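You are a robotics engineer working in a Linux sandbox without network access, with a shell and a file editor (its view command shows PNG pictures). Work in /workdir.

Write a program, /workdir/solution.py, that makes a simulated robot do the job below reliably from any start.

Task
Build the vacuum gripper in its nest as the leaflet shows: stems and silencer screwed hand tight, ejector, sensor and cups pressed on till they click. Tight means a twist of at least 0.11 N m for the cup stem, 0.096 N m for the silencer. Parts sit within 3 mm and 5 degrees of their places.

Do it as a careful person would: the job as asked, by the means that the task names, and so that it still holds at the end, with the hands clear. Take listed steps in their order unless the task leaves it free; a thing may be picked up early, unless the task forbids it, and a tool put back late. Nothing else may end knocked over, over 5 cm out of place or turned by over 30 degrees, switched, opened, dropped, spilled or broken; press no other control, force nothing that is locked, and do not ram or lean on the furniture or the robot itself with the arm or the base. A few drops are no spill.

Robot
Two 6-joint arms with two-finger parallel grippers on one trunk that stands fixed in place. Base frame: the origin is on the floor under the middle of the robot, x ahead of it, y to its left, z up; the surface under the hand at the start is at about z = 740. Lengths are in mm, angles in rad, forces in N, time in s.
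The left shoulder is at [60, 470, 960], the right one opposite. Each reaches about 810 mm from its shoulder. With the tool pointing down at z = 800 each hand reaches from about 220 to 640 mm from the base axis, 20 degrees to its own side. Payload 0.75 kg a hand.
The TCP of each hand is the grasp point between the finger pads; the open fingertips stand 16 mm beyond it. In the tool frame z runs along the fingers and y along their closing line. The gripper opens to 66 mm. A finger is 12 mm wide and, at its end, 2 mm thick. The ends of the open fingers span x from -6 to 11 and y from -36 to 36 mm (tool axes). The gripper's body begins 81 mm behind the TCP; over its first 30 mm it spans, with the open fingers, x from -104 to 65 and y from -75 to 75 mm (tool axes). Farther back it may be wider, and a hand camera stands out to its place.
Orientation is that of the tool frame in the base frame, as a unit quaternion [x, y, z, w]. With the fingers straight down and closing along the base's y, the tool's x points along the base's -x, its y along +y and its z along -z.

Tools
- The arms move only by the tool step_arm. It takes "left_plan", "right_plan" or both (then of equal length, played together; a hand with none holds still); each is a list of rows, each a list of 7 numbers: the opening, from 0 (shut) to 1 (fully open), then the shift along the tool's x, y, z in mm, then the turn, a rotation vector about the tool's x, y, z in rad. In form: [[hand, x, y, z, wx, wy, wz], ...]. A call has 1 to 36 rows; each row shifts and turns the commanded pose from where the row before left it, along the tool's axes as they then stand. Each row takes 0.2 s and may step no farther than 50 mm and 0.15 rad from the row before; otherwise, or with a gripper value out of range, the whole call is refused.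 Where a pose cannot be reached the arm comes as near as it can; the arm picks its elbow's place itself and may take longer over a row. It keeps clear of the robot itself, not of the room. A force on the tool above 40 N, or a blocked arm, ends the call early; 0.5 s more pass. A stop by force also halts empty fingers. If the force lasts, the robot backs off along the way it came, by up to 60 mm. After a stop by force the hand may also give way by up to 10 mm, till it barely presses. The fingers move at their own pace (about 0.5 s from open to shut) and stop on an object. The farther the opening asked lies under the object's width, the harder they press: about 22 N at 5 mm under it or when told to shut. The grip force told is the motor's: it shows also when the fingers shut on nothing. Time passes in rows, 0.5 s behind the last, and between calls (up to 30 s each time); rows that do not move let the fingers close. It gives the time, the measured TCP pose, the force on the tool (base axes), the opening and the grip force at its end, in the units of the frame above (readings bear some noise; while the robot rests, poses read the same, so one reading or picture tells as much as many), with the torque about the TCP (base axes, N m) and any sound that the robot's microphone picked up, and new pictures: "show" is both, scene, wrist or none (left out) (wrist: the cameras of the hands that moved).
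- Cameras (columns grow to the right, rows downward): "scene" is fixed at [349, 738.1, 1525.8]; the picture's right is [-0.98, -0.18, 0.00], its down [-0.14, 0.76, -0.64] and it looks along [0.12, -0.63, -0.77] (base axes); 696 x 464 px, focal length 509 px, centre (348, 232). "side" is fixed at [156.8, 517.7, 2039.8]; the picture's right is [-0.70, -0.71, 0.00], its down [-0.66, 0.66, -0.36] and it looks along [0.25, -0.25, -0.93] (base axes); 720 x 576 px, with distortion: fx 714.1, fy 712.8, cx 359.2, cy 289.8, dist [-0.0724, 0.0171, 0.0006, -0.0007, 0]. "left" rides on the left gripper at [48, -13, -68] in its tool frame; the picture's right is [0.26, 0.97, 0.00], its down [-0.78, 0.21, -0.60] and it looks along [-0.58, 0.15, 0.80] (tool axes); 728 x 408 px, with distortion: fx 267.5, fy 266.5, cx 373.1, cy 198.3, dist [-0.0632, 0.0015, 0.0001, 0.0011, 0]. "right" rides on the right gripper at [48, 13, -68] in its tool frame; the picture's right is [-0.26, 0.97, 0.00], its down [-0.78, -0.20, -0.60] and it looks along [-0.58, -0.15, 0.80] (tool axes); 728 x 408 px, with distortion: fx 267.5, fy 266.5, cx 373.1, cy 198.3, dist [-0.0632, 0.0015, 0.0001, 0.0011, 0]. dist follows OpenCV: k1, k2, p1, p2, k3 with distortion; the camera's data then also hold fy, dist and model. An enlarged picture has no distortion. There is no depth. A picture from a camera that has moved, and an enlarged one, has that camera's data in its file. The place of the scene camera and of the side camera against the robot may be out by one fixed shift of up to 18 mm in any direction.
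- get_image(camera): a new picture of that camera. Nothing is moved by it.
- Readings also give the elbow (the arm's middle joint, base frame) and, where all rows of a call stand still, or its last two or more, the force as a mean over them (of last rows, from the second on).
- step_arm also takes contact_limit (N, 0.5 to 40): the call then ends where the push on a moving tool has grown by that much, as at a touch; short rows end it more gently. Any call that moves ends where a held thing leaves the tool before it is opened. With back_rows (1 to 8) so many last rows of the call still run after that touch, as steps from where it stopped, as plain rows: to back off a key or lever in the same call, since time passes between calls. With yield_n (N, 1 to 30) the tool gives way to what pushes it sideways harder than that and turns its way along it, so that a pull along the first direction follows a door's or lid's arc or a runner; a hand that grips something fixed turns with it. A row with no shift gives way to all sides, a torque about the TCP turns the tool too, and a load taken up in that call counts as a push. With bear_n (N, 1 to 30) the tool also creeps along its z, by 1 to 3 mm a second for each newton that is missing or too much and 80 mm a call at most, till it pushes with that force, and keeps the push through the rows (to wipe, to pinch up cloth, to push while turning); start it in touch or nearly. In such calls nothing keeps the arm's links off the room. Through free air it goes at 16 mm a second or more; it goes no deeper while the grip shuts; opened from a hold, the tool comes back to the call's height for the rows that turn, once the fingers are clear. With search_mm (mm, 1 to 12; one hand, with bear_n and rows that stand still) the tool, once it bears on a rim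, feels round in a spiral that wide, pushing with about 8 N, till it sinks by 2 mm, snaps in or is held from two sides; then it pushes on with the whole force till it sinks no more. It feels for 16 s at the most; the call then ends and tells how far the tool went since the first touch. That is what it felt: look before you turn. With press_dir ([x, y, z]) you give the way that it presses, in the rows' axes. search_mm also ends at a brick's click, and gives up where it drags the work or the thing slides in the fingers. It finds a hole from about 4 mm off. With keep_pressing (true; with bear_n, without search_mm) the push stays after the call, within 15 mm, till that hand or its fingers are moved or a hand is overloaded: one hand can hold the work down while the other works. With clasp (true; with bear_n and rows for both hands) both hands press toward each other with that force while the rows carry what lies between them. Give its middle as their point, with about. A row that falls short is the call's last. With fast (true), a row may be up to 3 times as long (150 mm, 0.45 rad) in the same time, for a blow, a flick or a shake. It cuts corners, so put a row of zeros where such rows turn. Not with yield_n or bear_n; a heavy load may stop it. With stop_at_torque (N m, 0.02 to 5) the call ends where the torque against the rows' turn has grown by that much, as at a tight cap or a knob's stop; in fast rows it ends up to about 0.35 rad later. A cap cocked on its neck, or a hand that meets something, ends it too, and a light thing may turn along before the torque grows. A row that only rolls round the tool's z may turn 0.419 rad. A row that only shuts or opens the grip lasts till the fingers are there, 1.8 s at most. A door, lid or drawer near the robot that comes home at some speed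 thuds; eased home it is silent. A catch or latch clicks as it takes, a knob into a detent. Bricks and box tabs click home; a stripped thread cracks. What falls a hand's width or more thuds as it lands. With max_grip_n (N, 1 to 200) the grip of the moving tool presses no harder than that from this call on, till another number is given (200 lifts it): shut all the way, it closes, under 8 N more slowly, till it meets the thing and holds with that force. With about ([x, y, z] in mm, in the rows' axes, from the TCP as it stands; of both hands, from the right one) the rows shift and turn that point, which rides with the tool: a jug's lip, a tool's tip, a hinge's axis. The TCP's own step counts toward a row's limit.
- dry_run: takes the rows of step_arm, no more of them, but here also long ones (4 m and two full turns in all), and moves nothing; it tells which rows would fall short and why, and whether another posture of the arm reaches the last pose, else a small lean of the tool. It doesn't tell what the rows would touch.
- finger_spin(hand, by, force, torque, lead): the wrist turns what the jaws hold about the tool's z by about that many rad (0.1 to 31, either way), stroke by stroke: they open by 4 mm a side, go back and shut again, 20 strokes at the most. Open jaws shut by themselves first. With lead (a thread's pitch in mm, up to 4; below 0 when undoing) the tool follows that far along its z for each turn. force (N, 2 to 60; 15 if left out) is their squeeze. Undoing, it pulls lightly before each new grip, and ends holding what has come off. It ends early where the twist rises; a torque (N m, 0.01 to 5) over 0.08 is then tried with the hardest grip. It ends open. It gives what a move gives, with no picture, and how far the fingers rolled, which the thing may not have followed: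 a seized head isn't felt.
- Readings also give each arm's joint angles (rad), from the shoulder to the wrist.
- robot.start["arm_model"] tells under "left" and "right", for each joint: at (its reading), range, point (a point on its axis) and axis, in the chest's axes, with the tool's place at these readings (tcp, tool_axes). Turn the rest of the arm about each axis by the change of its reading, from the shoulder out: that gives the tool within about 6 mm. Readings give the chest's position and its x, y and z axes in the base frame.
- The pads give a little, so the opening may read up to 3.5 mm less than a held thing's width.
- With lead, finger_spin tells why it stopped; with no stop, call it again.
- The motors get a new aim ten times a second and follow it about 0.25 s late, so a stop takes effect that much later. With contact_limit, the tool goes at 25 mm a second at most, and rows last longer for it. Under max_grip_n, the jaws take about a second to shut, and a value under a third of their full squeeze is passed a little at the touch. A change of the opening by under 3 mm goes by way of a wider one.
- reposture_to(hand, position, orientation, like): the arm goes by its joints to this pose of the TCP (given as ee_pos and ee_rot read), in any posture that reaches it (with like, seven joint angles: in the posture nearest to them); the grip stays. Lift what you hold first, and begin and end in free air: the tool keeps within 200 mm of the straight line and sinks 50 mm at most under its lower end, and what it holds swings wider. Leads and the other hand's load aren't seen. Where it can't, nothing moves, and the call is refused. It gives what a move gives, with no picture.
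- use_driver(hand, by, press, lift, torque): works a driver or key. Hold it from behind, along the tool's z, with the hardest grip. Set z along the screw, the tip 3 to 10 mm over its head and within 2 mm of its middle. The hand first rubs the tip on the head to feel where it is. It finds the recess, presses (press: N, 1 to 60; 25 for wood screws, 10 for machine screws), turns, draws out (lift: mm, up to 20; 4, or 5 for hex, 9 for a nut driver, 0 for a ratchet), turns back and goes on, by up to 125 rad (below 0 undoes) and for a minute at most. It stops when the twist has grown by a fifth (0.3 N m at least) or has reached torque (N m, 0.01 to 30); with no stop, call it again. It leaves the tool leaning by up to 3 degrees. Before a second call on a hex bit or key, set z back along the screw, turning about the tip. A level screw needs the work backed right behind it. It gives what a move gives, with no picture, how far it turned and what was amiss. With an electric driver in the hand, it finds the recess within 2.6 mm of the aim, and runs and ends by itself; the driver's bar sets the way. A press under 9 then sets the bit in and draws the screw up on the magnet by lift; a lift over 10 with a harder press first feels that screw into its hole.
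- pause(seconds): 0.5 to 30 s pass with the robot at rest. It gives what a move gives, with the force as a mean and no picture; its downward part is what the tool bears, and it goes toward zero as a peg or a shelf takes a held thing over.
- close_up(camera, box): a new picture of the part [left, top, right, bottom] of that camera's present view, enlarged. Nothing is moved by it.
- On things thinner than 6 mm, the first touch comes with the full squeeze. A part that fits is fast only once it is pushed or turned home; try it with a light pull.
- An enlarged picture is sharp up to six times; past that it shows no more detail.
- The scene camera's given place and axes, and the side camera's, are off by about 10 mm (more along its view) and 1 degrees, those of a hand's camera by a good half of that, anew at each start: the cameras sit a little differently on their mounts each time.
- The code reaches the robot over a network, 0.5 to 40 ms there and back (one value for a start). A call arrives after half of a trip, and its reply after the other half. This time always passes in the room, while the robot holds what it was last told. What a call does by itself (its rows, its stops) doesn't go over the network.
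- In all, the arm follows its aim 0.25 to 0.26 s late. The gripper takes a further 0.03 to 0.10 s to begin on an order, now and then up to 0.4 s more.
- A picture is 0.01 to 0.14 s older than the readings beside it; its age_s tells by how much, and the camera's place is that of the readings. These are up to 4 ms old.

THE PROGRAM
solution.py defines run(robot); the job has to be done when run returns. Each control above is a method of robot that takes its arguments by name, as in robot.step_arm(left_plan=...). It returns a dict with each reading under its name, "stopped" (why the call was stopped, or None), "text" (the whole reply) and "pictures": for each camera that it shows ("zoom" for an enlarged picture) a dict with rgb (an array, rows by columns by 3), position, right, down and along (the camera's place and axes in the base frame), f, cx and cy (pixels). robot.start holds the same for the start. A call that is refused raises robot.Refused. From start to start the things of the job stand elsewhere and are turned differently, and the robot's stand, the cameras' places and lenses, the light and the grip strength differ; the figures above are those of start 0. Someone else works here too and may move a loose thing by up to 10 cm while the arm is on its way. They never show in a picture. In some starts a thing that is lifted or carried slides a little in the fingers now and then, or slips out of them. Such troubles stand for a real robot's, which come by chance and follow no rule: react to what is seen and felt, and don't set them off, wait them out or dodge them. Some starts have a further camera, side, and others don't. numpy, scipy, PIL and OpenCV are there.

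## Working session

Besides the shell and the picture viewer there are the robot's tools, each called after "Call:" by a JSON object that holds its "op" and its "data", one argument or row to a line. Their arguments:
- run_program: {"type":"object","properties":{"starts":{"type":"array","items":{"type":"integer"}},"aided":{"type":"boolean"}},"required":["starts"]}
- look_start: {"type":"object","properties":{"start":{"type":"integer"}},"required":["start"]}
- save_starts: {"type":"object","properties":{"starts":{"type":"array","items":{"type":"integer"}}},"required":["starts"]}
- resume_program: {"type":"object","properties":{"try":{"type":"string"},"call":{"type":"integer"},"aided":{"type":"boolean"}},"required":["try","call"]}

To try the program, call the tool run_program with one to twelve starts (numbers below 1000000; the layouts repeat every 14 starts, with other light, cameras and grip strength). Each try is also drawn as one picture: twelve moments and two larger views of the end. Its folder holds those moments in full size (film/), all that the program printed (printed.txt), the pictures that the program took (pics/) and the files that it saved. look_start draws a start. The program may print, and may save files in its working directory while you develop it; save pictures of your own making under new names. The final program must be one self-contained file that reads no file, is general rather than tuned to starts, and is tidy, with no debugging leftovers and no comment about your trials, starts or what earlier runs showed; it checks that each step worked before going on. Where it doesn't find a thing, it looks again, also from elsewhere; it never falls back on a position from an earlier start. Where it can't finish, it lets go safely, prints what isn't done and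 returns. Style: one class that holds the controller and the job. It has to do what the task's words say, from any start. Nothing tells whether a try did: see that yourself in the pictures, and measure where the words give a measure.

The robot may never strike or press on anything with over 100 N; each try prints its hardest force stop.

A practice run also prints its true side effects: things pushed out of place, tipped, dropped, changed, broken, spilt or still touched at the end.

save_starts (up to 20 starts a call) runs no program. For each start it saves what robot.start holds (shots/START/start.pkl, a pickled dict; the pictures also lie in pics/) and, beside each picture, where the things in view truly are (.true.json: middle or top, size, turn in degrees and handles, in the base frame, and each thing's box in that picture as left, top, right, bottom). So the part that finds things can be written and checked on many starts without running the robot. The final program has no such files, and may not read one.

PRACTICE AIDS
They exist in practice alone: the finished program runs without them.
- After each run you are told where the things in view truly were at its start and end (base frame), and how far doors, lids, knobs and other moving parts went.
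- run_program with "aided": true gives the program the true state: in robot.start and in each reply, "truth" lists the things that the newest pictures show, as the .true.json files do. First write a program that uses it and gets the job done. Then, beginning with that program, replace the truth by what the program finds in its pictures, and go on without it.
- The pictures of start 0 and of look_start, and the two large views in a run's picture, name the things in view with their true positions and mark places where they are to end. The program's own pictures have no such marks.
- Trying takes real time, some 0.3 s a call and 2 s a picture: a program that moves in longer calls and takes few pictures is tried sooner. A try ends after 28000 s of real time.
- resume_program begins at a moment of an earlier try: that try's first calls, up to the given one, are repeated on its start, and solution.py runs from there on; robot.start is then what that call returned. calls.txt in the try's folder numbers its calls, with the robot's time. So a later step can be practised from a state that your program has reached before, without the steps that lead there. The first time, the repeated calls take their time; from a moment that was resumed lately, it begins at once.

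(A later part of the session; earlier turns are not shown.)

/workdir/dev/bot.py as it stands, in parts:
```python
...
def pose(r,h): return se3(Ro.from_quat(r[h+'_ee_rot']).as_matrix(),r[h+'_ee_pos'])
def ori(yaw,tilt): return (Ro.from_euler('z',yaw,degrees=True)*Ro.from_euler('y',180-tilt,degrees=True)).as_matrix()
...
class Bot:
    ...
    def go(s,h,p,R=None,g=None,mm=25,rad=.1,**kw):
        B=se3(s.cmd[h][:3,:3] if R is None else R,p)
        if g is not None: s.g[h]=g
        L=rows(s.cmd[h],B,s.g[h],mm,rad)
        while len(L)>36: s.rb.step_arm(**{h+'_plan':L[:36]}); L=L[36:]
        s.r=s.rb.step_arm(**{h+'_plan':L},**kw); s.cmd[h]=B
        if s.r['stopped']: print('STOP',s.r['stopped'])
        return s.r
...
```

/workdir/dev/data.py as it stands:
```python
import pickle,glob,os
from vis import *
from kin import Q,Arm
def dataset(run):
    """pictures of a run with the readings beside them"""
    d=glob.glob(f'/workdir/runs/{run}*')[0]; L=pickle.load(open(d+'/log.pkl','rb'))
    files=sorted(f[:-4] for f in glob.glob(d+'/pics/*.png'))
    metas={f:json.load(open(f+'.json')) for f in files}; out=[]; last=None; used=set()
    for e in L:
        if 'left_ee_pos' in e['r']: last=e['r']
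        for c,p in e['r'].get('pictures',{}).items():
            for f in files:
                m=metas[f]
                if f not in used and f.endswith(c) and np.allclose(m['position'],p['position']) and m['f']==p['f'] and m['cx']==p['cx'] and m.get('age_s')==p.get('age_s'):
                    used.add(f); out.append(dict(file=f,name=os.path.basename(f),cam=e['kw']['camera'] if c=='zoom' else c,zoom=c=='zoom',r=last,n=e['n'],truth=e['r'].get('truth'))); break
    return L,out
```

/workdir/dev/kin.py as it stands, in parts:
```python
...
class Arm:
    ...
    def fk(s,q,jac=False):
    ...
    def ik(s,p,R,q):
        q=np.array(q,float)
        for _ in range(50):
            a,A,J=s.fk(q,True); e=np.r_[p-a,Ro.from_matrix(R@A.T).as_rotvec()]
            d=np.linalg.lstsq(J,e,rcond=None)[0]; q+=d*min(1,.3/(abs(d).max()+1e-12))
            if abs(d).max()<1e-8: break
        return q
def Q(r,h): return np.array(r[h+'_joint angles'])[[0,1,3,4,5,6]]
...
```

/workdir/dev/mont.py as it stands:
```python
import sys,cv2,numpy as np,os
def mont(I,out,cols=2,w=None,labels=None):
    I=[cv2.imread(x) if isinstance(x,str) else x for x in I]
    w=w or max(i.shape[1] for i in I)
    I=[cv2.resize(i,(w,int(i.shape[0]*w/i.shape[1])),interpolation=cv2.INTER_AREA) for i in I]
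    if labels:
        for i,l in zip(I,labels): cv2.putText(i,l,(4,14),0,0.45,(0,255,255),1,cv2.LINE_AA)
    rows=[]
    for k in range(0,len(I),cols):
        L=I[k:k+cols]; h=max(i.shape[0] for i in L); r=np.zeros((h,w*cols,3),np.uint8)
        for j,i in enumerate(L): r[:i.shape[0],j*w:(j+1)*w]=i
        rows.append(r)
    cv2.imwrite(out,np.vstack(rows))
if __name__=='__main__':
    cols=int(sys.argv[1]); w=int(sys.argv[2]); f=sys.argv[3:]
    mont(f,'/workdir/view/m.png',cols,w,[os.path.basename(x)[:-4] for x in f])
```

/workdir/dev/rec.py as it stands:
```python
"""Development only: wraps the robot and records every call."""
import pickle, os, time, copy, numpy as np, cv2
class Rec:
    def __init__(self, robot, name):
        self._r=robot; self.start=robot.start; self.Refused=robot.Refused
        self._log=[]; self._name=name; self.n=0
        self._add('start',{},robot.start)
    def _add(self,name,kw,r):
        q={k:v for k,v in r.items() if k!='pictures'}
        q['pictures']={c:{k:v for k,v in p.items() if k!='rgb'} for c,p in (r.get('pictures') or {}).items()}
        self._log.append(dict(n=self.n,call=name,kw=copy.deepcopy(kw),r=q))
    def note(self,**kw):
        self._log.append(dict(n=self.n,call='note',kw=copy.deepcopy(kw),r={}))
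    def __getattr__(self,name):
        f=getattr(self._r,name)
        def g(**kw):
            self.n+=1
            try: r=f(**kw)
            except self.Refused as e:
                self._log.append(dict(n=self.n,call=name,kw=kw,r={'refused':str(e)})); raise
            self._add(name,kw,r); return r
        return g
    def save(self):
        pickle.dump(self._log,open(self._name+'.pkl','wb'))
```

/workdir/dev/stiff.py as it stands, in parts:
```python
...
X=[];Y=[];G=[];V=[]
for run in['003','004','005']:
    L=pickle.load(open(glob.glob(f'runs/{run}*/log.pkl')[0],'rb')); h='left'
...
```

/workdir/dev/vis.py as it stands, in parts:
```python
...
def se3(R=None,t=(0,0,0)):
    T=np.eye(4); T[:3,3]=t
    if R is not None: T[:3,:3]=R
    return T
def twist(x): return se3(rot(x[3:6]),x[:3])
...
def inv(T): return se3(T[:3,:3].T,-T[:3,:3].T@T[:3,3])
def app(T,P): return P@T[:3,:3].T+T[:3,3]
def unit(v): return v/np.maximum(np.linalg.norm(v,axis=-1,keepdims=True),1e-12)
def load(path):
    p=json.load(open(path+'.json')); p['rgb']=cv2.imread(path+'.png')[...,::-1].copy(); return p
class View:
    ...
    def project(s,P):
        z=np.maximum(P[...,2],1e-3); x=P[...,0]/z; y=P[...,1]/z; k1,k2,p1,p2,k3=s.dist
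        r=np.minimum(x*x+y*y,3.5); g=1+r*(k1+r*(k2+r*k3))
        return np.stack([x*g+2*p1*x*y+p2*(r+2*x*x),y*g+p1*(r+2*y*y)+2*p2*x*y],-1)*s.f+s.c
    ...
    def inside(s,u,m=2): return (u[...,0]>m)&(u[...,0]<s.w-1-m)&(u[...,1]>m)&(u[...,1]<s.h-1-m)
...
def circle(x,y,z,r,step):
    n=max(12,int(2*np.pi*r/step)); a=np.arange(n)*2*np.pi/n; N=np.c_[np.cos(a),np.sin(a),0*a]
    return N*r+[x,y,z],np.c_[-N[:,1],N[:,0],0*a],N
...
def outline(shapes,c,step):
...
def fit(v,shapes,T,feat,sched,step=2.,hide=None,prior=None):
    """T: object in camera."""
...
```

```bash
cd /workdir; cat > dev/fing3.py <<'EOF'
import sys,time; sys.path.insert(0,'dev')
from data import *
from bot import pose
from scipy.optimize import least_squares
np.set_printoptions(precision=2,suppress=True,linewidth=200)
L,D=dataset('005')
Z=[d for d in D if d['zoom'] and d['cam']=='left']
M=inv(pose(Z[0]['r'],'left'))@View(load(Z[0]['file'])).T
m0=np.r_[6.9,4.8,-4.8,np.radians([-.49,-.05,.2])]
x0=np.array([[8,0,16],[-2,0,16],[8,1,16],[-2,1,16],[21,4.5,-25],[-18,4.7,-25],[21,20,-25],[-18,20,-25.]])
obs=[]
for d in Z:
    v=View(load(d['file'])); g=cv2.GaussianBlur(v.rgb.mean(2),(0,0),.7); big=cv2.resize(g,None,fx=4,fy=4,interpolation=cv2.INTER_LINEAR)
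    C=np.concatenate([c[:,0] for c in cv2.findContours((big<98).astype(np.uint8),0,1)[0] if cv2.contourArea(c)>16*20000])[::8]; C=(C+.5)/4-.5
    C=C[v.inside(C,4)&(C[:,0]>(60 if len(obs)<2 else 100))&(C[:,1]<390)]; obs.append((v,d['r']['left_gripper_width'],C))
def res(x):
    V=x[:24].reshape(8,3); Mt=twist(m0+x[24:])@M; out=[]
    for v,w,C in obs[:3]:
        dd=[]
        for s in(-1,1):
            P=V.copy(); P[:,1]=s*(w/2+P[:,1]); e=ConvexHull(v.project(app(inv(Mt),P))).equations; dd.append((C@e[:,:2].T+e[:,2]).max(1))
        out.append(np.min(dd,0))
    pr=np.full((8,3),1.); pr[:4,2]=100; pr[4:,2]=100; pr[:2,1]=50
    return np.r_[np.concatenate(out),((V-x0)*pr).ravel(),x[24:]*[10,3,1,300,300,300]]
x=np.r_[x0.ravel(),np.zeros(6)]
for fs in(8,3,1,.5):
    o=least_squares(res,x,loss='cauchy',f_scale=fs,x_scale='jac'); x=o.x
print(x[:24].reshape(8,3),(m0+x[24:])[:3],np.degrees((m0+x[24:])[3:]),np.percentile(abs(o.fun),[50,75,90]))
EOF
python3 dev/fing3.py
python3 - <<'EOF'
import sys,time; sys.path.insert(0,'dev')
from data import *
from bot import pose
np.set_printoptions(precision=0,suppress=True,linewidth=200)
for run in['004','005']:
    L=pickle.load(open(glob.glob(f'runs/{run}*/log.pkl')[0],'rb')); h='left'
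    arm=Arm(L[0]['r'],h); C=pose(L[0]['r'],h); prev=0
    for e in L:
        if e['call']=='step_arm' and h+'_plan' in e['kw']:
            for r in e['kw'][h+'_plan']: C=C@twist(r[1:])
            r=e['r']; A=pose(r,h); q=arm.ik(A[:3,3],A[:3,:3],Q(r,h)); qc=arm.ik(C[:3,3],C[:3,:3],q)
            if abs(q-qc).max()>.04 and prev<4 or e['n']<5: prev+=abs(q-qc).max()>.04; print(run,e['n'],(q-qc)*1e3,np.degrees(q),A[:3,3]-C[:3,3],[l for l in r['text'].split('\n') if ': [' not in l and '_' not in l])
EOF
```

```text
[[  5.09  -0.72  16.  ]
 [ -6.89  -0.13  16.  ]
 [  3.65   2.81  16.  ]
 [ -2.     1.    16.  ]
 [ 21.     4.5  -25.  ]
 [-10.43   3.64 -25.  ]
 [ 23.49  22.68 -25.  ]
 [-18.    19.98 -25.  ]] [ 6.9   4.77 -2.46] [ -0.26 -14.7   -0.52] [0.14 0.29 1.19]
004 2 [ 4. -1. -1.  1. 13. -0.] [36. 35. 64.  0. 82. -0.] [-3. -0.  1.] ['time: 6.1']
004 3 [ -4.  27. -13.   6.   9.  -4.] [38. 29. 76. -8. 67. 40.] [  1.   0. -10.] ['time: 8.0']
004 4 [ 1. 12.  5.  1.  1.  6.] [ 31.  25.  84.  15.  58. -46.] [-2.  1. -8.] ['time: 11.2']
004 42 [ -9.  30. -12.  85.  -7. -77.] [ 15.  28. 110. -23.  15.  36.] [ -1.  -0. -12.] ['time: 82.0']
004 48 [ -1.   2. -16. 116. -12. -96.] [  7.  27. 111. -10.  12.  17.] [ 7. -5.  4.] ['time: 87.5']
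004 60 [ -20.    8.  -32.  620.  -29. -624.] [ 11.   9. 141. -61.   4.  71.] [ 4. -1. -0.] ['time: 100.0']
004 62 [   46.   -11.   397. -1070.  -829.  1101.] [ 11.   9. 141. -61.   5.  72.] [  3.  -2. -51.] ['time: 100.8', "left hand out of reach, approached as far as the arm can: row 1 (row 1: the arm can't take that pose from this posture; short by 7.0 mm and 0.07 rad)"]
005 2 [ 7. -6. 14. 15.  3. -6.] [-26.   4. 119.   2.  68.   3.] [-3. -6. -1.] ['time: 7.1']
005 3 [  5.  -2.  12.  16.   1. -10.] [-26.   4. 119.   2.  68.   3.] [-2. -6. -2.] ['time: 7.8']
005 4 [  5.  -2.  11.  16.   2. -10.] [-26.   4. 119.   2.  68.   3.] [-2. -6. -2.] ['time: 8.5']
```

```bash
cd /workdir; python3 - <<'EOF'
import re
s=open('dev/fing3.py').read()
s=s.replace("return np.r_[np.concatenate(out),","r=np.concatenate(out); r=np.sign(r)*FS*np.sqrt(np.log1p((r/FS)**2))\n    return np.r_[r*.3,").replace("for fs in(8,3,1,.5):","for FS in(8,3,1,.5):").replace("loss='cauchy',f_scale=fs,","").replace("pr=np.full((8,3),1.)","pr=np.full((8,3),.2)").replace("[10,3,1,300,300,300]","[3,1,.3,150,150,150]")
open('dev/fing3.py','w').write(s)
s=open('dev/stiff.py').read()
s=s.replace("['003','004','005']","['003','004']").replace("if e['call']=='step_arm' and","if e['n']<(41 if run=='004' else 99) and e['call']=='step_arm' and")
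open('dev/stiff.py','w').write(s)
EOF
python3 dev/fing3.py; python3 dev/stiff.py | sed -E 's/([0-9]\.[0-9][0-9])[0-9]+/\1/g'
```

```text
[[  8.06  -0.    16.  ]
 [ -2.09  -0.    16.  ]
 [  7.8    1.8   16.  ]
 [ -2.     1.    16.  ]
 [ 20.12   9.49 -25.  ]
 [-16.14   3.79 -25.  ]
 [ 16.01  19.84 -25.  ]
 [-18.    20.01 -25.  ]] [ 6.92  4.78 -5.37] [-0.27 -0.06 -0.45] [0.05 0.1  0.21]
0 kp,const,g [34.81  0.1 ] res 0.33 | err mrad up -4.25 1.76 down -0.05 2.87 | tau up -0.02 0.36 down 0.26 0.34
1 kp,const,g [-15.72  -0.53   2.11   7.45] res 0.84 | err mrad up -4.79 4.87 down 16.21 9.22 | tau up 0.62 0.70 down 0.58 0.66
2 kp,const,g [146.54  -7.04  26.81 -42.45] res 1.76 | err mrad up 1.09 8.52 down 9.75 8.90 | tau up -0.76 2.14 down 2.62 0.38
3 kp,const,g [-3.01  0.01  2.94] res 0.11 | err mrad up 9.11 3.94 down 12.03 4.40 | tau up -0.16 0.12 down 0.01 0.09
4 kp,const,g [-52.2    0.22  -6.35] res 1.65 | err mrad up -10.91 7.11 down 0.21 6.90 | tau up 1.36 1.31 down -0.35 1.64
5 kp,const,g [-0.53  0.  ] res 0.02 | err mrad up -10.87 5.63 down -5.45 7.63 | tau up 0.02 0.02 down -0.01 0.02
1 1 [ 20.15 -47.26] 4.34
1 -1 [-8.75 45.75] 9.03
2 1 [-18.26  62.49] 8.38
2 -1 [-27.94 127.39] 8.46
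```

```bash
cd /workdir; cat >> dev/vis.py <<'EOF'
class Lathe:
    def __init__(s,prof,at=(0,0,0)):
        s.prof=np.array(prof,float); s.at=np.array(at,float); s.solids=[]
        a=np.arange(20)*np.pi/10
        for (r0,z0),(r1,z1) in zip(s.prof,s.prof[1:]):
            if z1>z0+1e-6:
                k=(r1-r0)/(z1-z0); E=np.c_[np.cos(a),np.sin(a),0*a-k,0*a+k*z0-r0*.99]/np.hypot(1,k)
                E=np.vstack([E,[0,0,1,-z1],[0,0,-1,z0]]); E[:,3]-=E[:,:3]@s.at; s.solids.append(E)
    def contour(s,c,step):
        c=c-s.at; out=[]; p=np.vstack([[0,s.prof[0,1]],s.prof,[0,s.prof[-1,1]]]); d=unit(np.diff(p,axis=0)); nr=np.c_[d[:,1],-d[:,0]]
        for i in range(1,len(p)-1):
            P,T,N=circle(0,0,p[i,1],p[i,0],step); A,B=[N*n[0]+[0,0,n[1]] for n in nr[i-1:i+1]]
            fa,fb=((c-P)*A).sum(1)>0,((c-P)*B).sum(1)>0; m=fa|fb
            out.append((P[m]+s.at,T[m],(A+B)[m],(fa!=fb)[m]))
            if i<len(p)-2 and d[i,1]>0:
                k=(nr[i,0]*p[i,0]+nr[i,1]*(p[i,1]-c[2]))/(nr[i,0]*np.hypot(*c[:2])); l=np.linalg.norm(p[i+1]-p[i])
                if abs(k)<1 and l>1.5:
                    for a in np.arctan2(c[1],c[0])+np.arccos(k)*np.array([-1,1]):
                        e=np.array([[np.cos(a),np.sin(a),0],[0,0,1]]); n=int(l/step)+1
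                        P=(p[i]+(p[i+1]-p[i])*((np.arange(n)+.5)/n)[:,None])@e
                        out.append((P+s.at,np.tile(d[i]@e,(n,1)),np.tile(nr[i]@e,(n,1)),np.ones(n,bool)))
        return out
EOF
cat > dev/prof.py <<'EOF'
import sys,time; sys.path.insert(0,'dev')
from data import *
from bot import pose
from mont import mont
np.set_printoptions(precision=2,suppress=True,linewidth=200)
L,D=dataset('004'); D={d['name'][:3]:d for d in D}
def cam(d):
    h=d['cam']; arm=Arm(L[0]['r'],h); v=View(load(d['file']))
    M={'left':se3(t=(46.83,-12.5,-68.97)),'right':se3(t=(46.86,12.38,-68.36))}[h]; M[:3,:3]=(inv(pose(d['r'],h))@v.T)[:3,:3]
    X=v.T@inv(M); q=arm.ik(X[:3,3],X[:3,:3],Q(d['r'],h))
    dq,m={'left':([-.98,.82,-.97,1.43,2.25,-3.46],[6.93,4.77,-8.28,-.49,-.05,.2]),'right':([1.59,.17,.03,-3.89,.09,-.08],[-.45,-5.48,.58,.55,.48,0])}[h]
    p,R=arm.fk(q+np.radians(dq)); return v,se3(R,p)@twist(np.r_[m[:3],np.radians(m[3:])])@M
PROF=dict(
 silencer=[(8.6,4.5),(8.6,26.5),(6.5,30)],
 ejector=[(11,0.5),(11,23),(10,24)],
 sensor=[(9,0),(9,22),(8,23),(6.6,23),(6.6,25.2),(5.8,26)],
 stem=[(11,0),(11,16),(10,17),(7.5,17),(7.5,21.5),(6.7,22.3),(4,22.3),(4,31.5),(2.7,33)],
 cup=[(9.5,0),(9.5,9),(15,13),(11,16.5),(15,20),(11,23.5),(18,29.5)])
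JOBS=[('053','silencer',(539,382)),('055','silencer',(539,382)),('060','ejector',(544,436)),('062','ejector',(544,436)),('053','sensor',(535,329)),('074','stem',(404,432)),('076','stem',(404,432)),('090','cup',(495,-74)),('092','cup',(495,-74))]
def feat(k,rgb):
    s=rgb.sum(2)+30
    if k=='sensor': return np.clip((rgb[...,1]-rgb[...,0])/s*8,0,1).astype('f')
    return np.clip((rgb[...,0]-rgb[...,2])/s*8-.2,0,1).astype('f')
if __name__=='__main__':
  I=[]
  for n,k,xy in JOBS:
    v,C=cam(D[n]); sh=[Lathe(PROF[k])]; T=inv(C)@se3(t=(*xy,758))
    T,i=fit(v,sh if k!='sensor' else [Lathe(PROF[k][3:])],T,feat(k,v.rgb),[(40,1),(20,1),(10,1),(6,1),(4,1)],step=.5,prior=np.array([2,2,2,1e-3,1e-3,1e-3]))
    print(n,k,(C@T)[:3,3]); im=cv2.resize(v.rgb.astype(np.uint8)[...,::-1],None,fx=2,fy=2,interpolation=cv2.INTER_CUBIC)
    im=(255*(im/255.)**.7).astype(np.uint8)
    for u in v.project(app(T,outline(sh,inv(T)[:3,3],1.)[0])): cv2.circle(im,tuple(np.round(u*2+.5).astype(int)),1,(255,255,0),-1)
    c=(v.project(app(T,np.array([0,0,16.])))*2).astype(int); im=cv2.copyMakeBorder(im,300,300,300,300,0); I.append(im[c[1]:c[1]+600,c[0]:c[0]+600])
  mont(I,'view/m.png',3,480)
EOF
python3 dev/prof.py
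```

```text
053 silencer [534.96 384.02 762.59]
055 silencer [535.33 384.41 761.18]
060 ejector [541.22 438.95 759.74]
062 ejector [546.11 437.97 760.31]
053 sensor [532.15 331.75 762.55]
074 stem [404.68 433.66 755.76]
076 stem [404.69 433.1  760.17]
090 cup [491.65 -76.14 758.32]
092 cup [494.23 -75.63 759.15]
```

View /workdir/view/m.png

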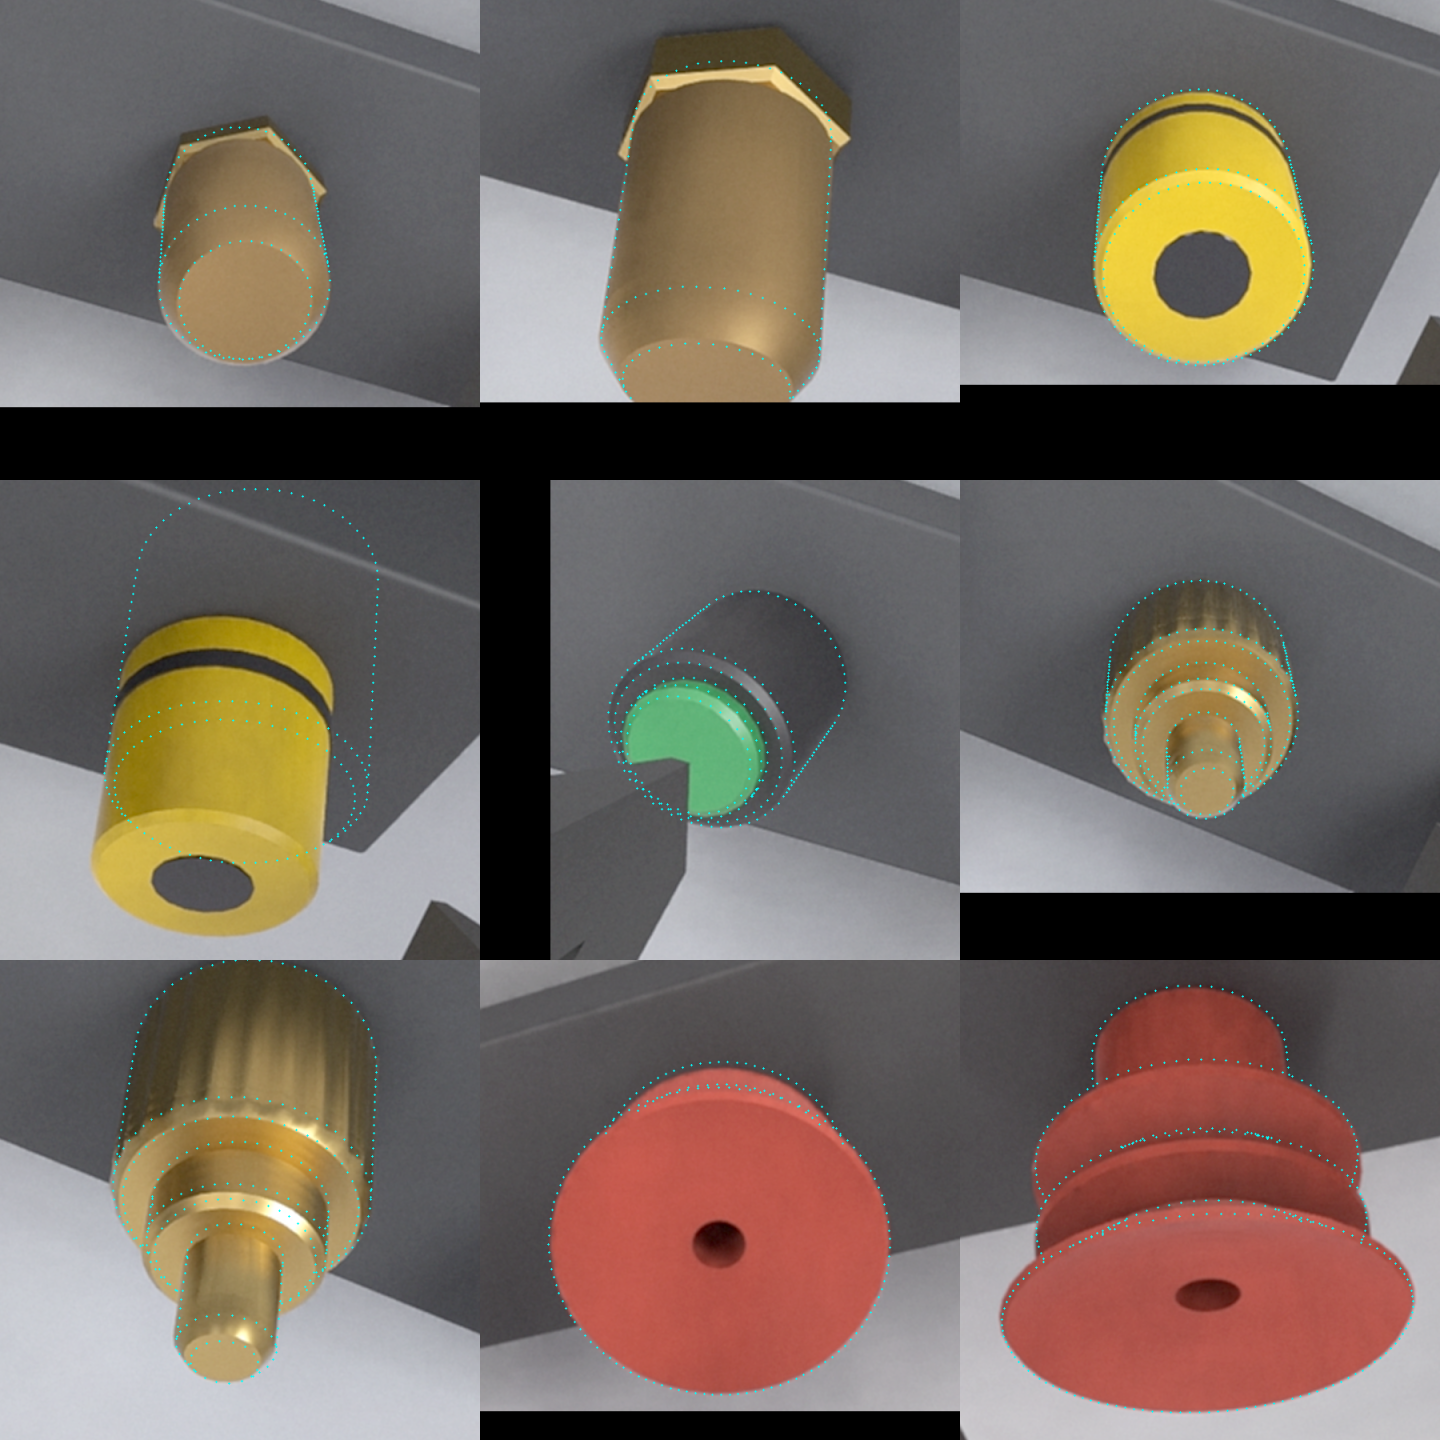

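```bash
cd /workdir; cat > solution.py <<'EOF'
import sys, os, time; sys.path.insert(0,'/workdir/dev')
from bot import *
def run(robot):
    b=Bot(robot); rng=np.random.default_rng(1); t0=time.time()
    def sync(h,p,R):
        b.r=b.rb.reposture_to(hand=h,position=list(map(float,p)),orientation=Ro.from_matrix(R).as_quat().tolist()); b.cmd[h]=se3(R,p)
    sync('right',[330,-330,980],ori(20,0)); sync('left',[450,300,950],ori(-20,0)); print(b.r['text'][-300:])
    h='left'; arm=Arm(robot.start,h)
    for x,y,tl in[(380,420,0),(450,280,0),(500,150,0),(560,90,30),(600,50,42)]:
        az=np.degrees(np.arctan2(y-470,x-60)); b.go(h,[x,y,910],ori(az,tl)); C=b.cmd[h]
        q0=arm.ik(C[:3,3],C[:3,:3],Q(b.r,h))
        for k in range(8):
            s=rng.choice([-1,1],6) if k%2==0 else -s
            p,R=arm.fk(q0+s*[.02,.03,.035,.03,.03,.03]); b.go(h,p,R,mm=12,rad=.04)
    print(time.time()-t0)
    b.rb.save()
EOF
```

```text
(no output)
```

Call:
{"op": "run_program", "data": {
  "starts": [0,7],
  "aided": true
}}

```text
start 0: the program ran to its end; ended at 63 s after 47 calls; force stops 0; side effects: none; picture: runs/006_start0/film.png
truly, at the start (base frame, mm): silencer middle [539.0, 382.0, 770.0], turned -95.0 degrees; ejector cartridge middle [544.0, 436.0, 764.0], turned -95.0 degrees; vacuum sensor middle [535.0, 329.0, 766.0], turned -95.0 degrees; cup stem middle [414.0, 479.0, 771.0], turned -101.0 degrees; cup stem middle [404.0, 432.0, 771.0], turned -101.0 degrees; cup stem middle [395.0, 385.0, 771.0], turned -101.0 degrees; cup stem middle [385.0, 337.0, 771.0], turned -101.0 degrees; suction cup middle [479.0, -10.0, 773.0], turned -76.0 degrees; suction cup middle [495.0, -74.0, 773.0], turned -76.0 degrees; suction cup middle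 [510.0, -138.0, 773.0], turned -76.0 degrees; suction cup middle [526.0, -202.0, 773.0], turned -76.0 degrees; cup holder middle [502.0, -106.0, 752.0], turned -76.0 degrees; gripper frame middle [524.0, 150.0, 771.0], turned -90.0 degrees; stem holder middle [399.0, 408.0, 749.0], turned -101.0 degrees; fittings holder middle [539.0, 382.0, 749.0], turned -95.0 degrees
truly, at the end (base frame, mm): silencer middle [539.0, 382.0, 770.0], turned -95.0 degrees; ejector cartridge middle [544.0, 436.0, 764.0], turned -95.0 degrees; vacuum sensor middle [535.0, 329.0, 766.0], turned -95.0 degrees; cup stem middle [414.0, 479.0, 771.0], turned -101.0 degrees; cup stem middle [404.0, 432.0, 771.0], turned -101.0 degrees; cup stem middle [395.0, 385.0, 771.0], turned -101.0 degrees; cup stem middle [385.0, 337.0, 771.0], turned -101.0 degrees; suction cup middle [479.0, -10.0, 773.0], turned -76.0 degrees; suction cup middle [495.0, -74.0, 773.0], turned -76.0 degrees; suction cup middle [510.0, -138.0, 773.0], turned -76.0 degrees; suction cup middle [526.0, -202.0, 773.0], turned -76.0 degrees; gripper frame middle [524.0, 150.0, 771.0], turned -90.0 degrees; leaflet middle [768.0, 229.0, 873.0], turned -108.0 degrees; cup holder middle [502.0, -106.0, 752.0], turned -76.0 degrees; fittings holder middle [539.0, 382.0, 749.0], turned -95.0 degrees; stem holder middle [399.0, 408.0, 749.0], turned -101.0 degrees
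: [6.6, 3.3, 0.8]
right_torque: [-0.12, 0.15, 0.0]
right_gripper_width: 65.9
right_finger_force: 0.0
right_joint angles: [0.48, -0.12, 0.0, 2.002, 0.0, 1.285, 0.129]
right_elbow: [81.1, -459.1, 1264.9]
chest position: [0.0, -0.1, 960.0]
chest axes: [[1.0, 0.0, 0.0], [0.0, 1.0, 0.0], [0.0, 0.0, 1.0]]
63.990659952163696

start 7: the program ran to its end; ended at 65 s after 47 calls; force stops 0; side effects: none; picture: runs/006_start7/film.png
truly, at the start (base frame, mm): silencer middle [556.0, 320.0, 770.0], turned -115.0 degrees; ejector cartridge middle [579.0, 369.0, 764.0], turned -115.0 degrees; vacuum sensor middle [534.0, 271.0, 766.0], turned -115.0 degrees; cup stem middle [358.0, 303.0, 771.0], turned -56.0 degrees; cup stem middle [385.0, 263.0, 771.0], turned -56.0 degrees; cup stem middle [411.0, 223.0, 771.0], turned -56.0 degrees; cup stem middle [438.0, 183.0, 771.0], turned -56.0 degrees; suction cup middle [416.0, -57.0, 773.0], turned -73.0 degrees; suction cup middle [435.0, -120.0, 773.0], turned -73.0 degrees; suction cup middle [454.0, -183.0, 773.0], turned -73.0 degrees; suction cup middle [472.0, -247.0, 773.0], turned -73.0 degrees; cup holder middle [444.0, -152.0, 752.0], turned -73.0 degrees; stem holder middle [398.0, 243.0, 749.0], turned -56.0 degrees; gripper frame middle [574.0, 100.0, 771.0], turned -90.0 degrees; fittings holder middle [556.0, 320.0, 749.0], turned -115.0 degrees
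truly, at the end (base frame, mm): silencer middle [556.0, 320.0, 770.0], turned -115.0 degrees; ejector cartridge middle [579.0, 369.0, 764.0], turned -115.0 degrees; vacuum sensor middle [534.0, 271.0, 766.0], turned -115.0 degrees; cup stem middle [358.0, 303.0, 771.0], turned -56.0 degrees; cup stem middle [385.0, 263.0, 771.0], turned -56.0 degrees; cup stem middle [411.0, 223.0, 771.0], turned -56.0 degrees; cup stem middle [438.0, 183.0, 771.0], turned -56.0 degrees; suction cup middle [416.0, -57.0, 773.0], turned -73.0 degrees; suction cup middle [435.0, -120.0, 773.0], turned -73.0 degrees; suction cup middle [454.0, -183.0, 773.0], turned -73.0 degrees; suction cup middle [472.0, -247.0, 773.0], turned -73.0 degrees; gripper frame middle [574.0, 100.0, 771.0], turned -90.0 degrees; leaflet middle [816.0, 128.0, 873.0], turned -89.0 degrees; fittings holder middle [556.0, 320.0, 749.0], turned -115.0 degrees; cup holder middle [444.0, -152.0, 752.0], turned -73.0 degrees; stem holder middle [398.0, 243.0, 749.0], turned -56.0 degrees
, 3.3, 0.7]
right_torque: [-0.03, 0.22, -0.02]
right_gripper_width: 65.9
right_finger_force: 0.0
right_joint angles: [0.483, -0.122, 0.0, 2.005, -0.002, 1.283, 0.134]
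right_elbow: [79.9, -459.1, 1265.0]
chest position: [0.1, 0.1, 959.9]
chest axes: [[1.0, 0.0, 0.0], [0.0, 1.0, 0.0], [0.0, 0.0, 1.0]]
65.5824670791626
```

```bash
cd /workdir; cat > dev/stiff.py <<'EOF'
import sys,time; sys.path.insert(0,'dev')
from data import *
from bot import pose
np.set_printoptions(precision=2,suppress=True,linewidth=200)
for run in sorted(glob.glob('runs/*'))[-2:]:
    X=[];Y=[];G=[];V=[]
    L=pickle.load(open(run+'/log.pkl','rb')); h='left'; arm=Arm(L[0]['r'],h); qp=None
    for e in L:
        if e['call']=='reposture_to' and e['kw']['hand']==h: C=se3(Ro.from_quat(e['kw']['orientation']).as_matrix(),e['kw']['position'])
        if e['call']=='step_arm' and h+'_plan' in e['kw']:
            for r in e['kw'][h+'_plan']: C=C@twist(r[1:])
            r=e['r']; A=pose(r,h); q=arm.ik(A[:3,3],A[:3,:3],Q(r,h)); qc=arm.ik(C[:3,3],C[:3,:3],q)
            J=arm.fk(q,True)[2]; J[:3]/=1000
            if qp is not None: X.append(q-qc); Y.append(J.T@np.r_[r[h+'_ft_force'],r[h+'_torque']]); G.append(-J[2]); V.append(q-qp)
            qp=q
    X,Y,G,V=map(np.array,(X,Y,G,V)); print(run)
    for j in range(6):
        A=np.kron(np.eye(5),np.ones((9,1)))[1:]; c=np.linalg.lstsq(np.c_[X[:,j],A],Y[:,j],rcond=None)[0]
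        up=V[:,j]>.01; dn=V[:,j]<-.01; k=np.arange(1,45)//9
        f=lambda m,Z:np.array([np.median(Z[m&(k==i),j]) for i in range(5)])
        print(j,'kp %.1f'%c[0],'| up',f(up,X)*1e3,'dn',f(dn,X)*1e3,'sd %.1f %.1f'%(np.std(X[up,j]-f(up,X)[k[up]])*1e3,np.std(X[dn,j]-f(dn,X)[k[dn]])*1e3),'| tau',f(up,Y),f(dn,Y),'lever',f(up|dn,G))
EOF
python3 dev/stiff.py
```

```text
runs/006_start0
0 kp 12.1 | up [-4.33 -2.2  -1.28 -2.66 -2.1 ] dn [3.65 4.22 1.81 4.15 2.45] sd 1.1 1.3 | tau [-0.01 -0.1   0.05 -0.18 -0.24] [-0.03 -0.02  0.13 -0.3  -0.76] lever [0. 0. 0. 0. 0.]
1 kp 38.8 | up [ 2.62  5.46  7.62 10.18  9.24] dn [25.84 31.16 39.06 42.96 49.41] sd 2.5 2.3 | tau [ 0.32  0.45  0.9  -0.06  0.23] [ 0.35  0.69 -0.25  2.48  2.72] lever [0.32 0.43 0.54 0.63 0.68]
2 kp 199.5 | up [-1.71 -2.2  -0.18 -4.12 -4.99] dn [16.43 11.82 14.28 11.43  7.29] sd 2.9 5.1 | tau [-1.59 -0.77 -3.08 -1.69 -0.88] [1.94 2.22 3.   1.12 1.77] lever [0.26 0.27 0.29 0.38 0.42]
3 kp 7.4 | up [-4.16 -1.1  -4.98 -3.73  0.96] dn [ 3.46  3.02  4.47  5.19 16.94] sd 3.1 4.4 | tau [-0.03 -0.14 -0.09 -0.13 -0.09] [ 0.19  0.05  0.09 -0.03  0.01] lever [ 0. -0. -0. -0. -0.]
4 kp -28.3 | up [-4.68 -3.5  -6.88 -0.76 -4.07] dn [3.17 3.51 4.93 5.24 8.3 ] sd 3.8 3.4 | tau [-0.63  1.19 -0.34 -0.33 -0.05] [-0.52 -1.07  0.84 -0.15 -0.15] lever [-0.   -0.   -0.    0.1   0.13]
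5 kp -0.5 | up [ -7.06  -2.19  -4.08  -3.25 -11.74] dn [6.39 2.8  1.   0.24 0.16] sd 4.0 3.7 | tau [ 0.04 -0.01  0.01 -0.02  0.02] [ 0.04 -0.01  0.02 -0.01 -0.  ] lever [ 0. -0. -0.  0.  0.]
runs/006_start7
0 kp 37.5 | up [-1.89 -2.05 -1.03 -1.93 -1.16] dn [3.99 4.58 0.43 1.81 1.75] sd 1.8 1.3 | tau [-0.06 -0.1  -0.02  0.31  0.15] [ 0.22  0.35  0.06  0.17 -0.17] lever [0. 0. 0. 0. 0.]
1 kp 33.9 | up [3.08 3.69 9.05 9.42 8.09] dn [24.39 32.43 38.9  42.37 44.6 ] sd 3.1 2.6 | tau [ 0.47  0.49  1.38 -1.63  0.02] [ 0.14  0.44 -0.78  1.95  2.51] lever [0.32 0.43 0.54 0.63 0.68]
2 kp 221.7 | up [-4.36 -0.27  0.13 -1.95 -5.63] dn [15.9  16.95 14.15 11.98 12.65] sd 2.2 5.3 | tau [-2.36 -1.29 -3.86 -2.06 -1.66] [2.23 2.71 3.46 1.8  2.06] lever [0.26 0.27 0.29 0.38 0.42]
3 kp 3.6 | up [-6.31 -0.83 -2.78  0.28  1.  ] dn [ 3.78  2.61  2.04  7.42 11.46] sd 3.7 2.0 | tau [-0.01 -0.12 -0.04  0.01 -0.01] [0.07 0.08 0.05 0.09 0.03] lever [ 0. -0. -0. -0.  0.]
4 kp 28.0 | up [-4.64 -5.65 -3.58 -1.53  1.07] dn [4.72 6.59 4.07 5.37 8.7 ] sd 3.0 4.3 | tau [-0.12  1.54  1.99 -0.77  0.29] [-0.73 -0.63  0.53 -0.47  0.41] lever [-0.   -0.   -0.    0.1   0.13]
5 kp -0.7 | up [-1.36 -0.09 -3.25 -7.64 -6.64] dn [ 4.52  2.49  1.21 -3.89 -5.11] sd 4.5 3.9 | tau [-0.01 -0.   -0.01 -0.01 -0.  ] [-0.02 -0.02 -0.   -0.   -0.03] lever [ 0.  0.  0. -0. -0.]
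```

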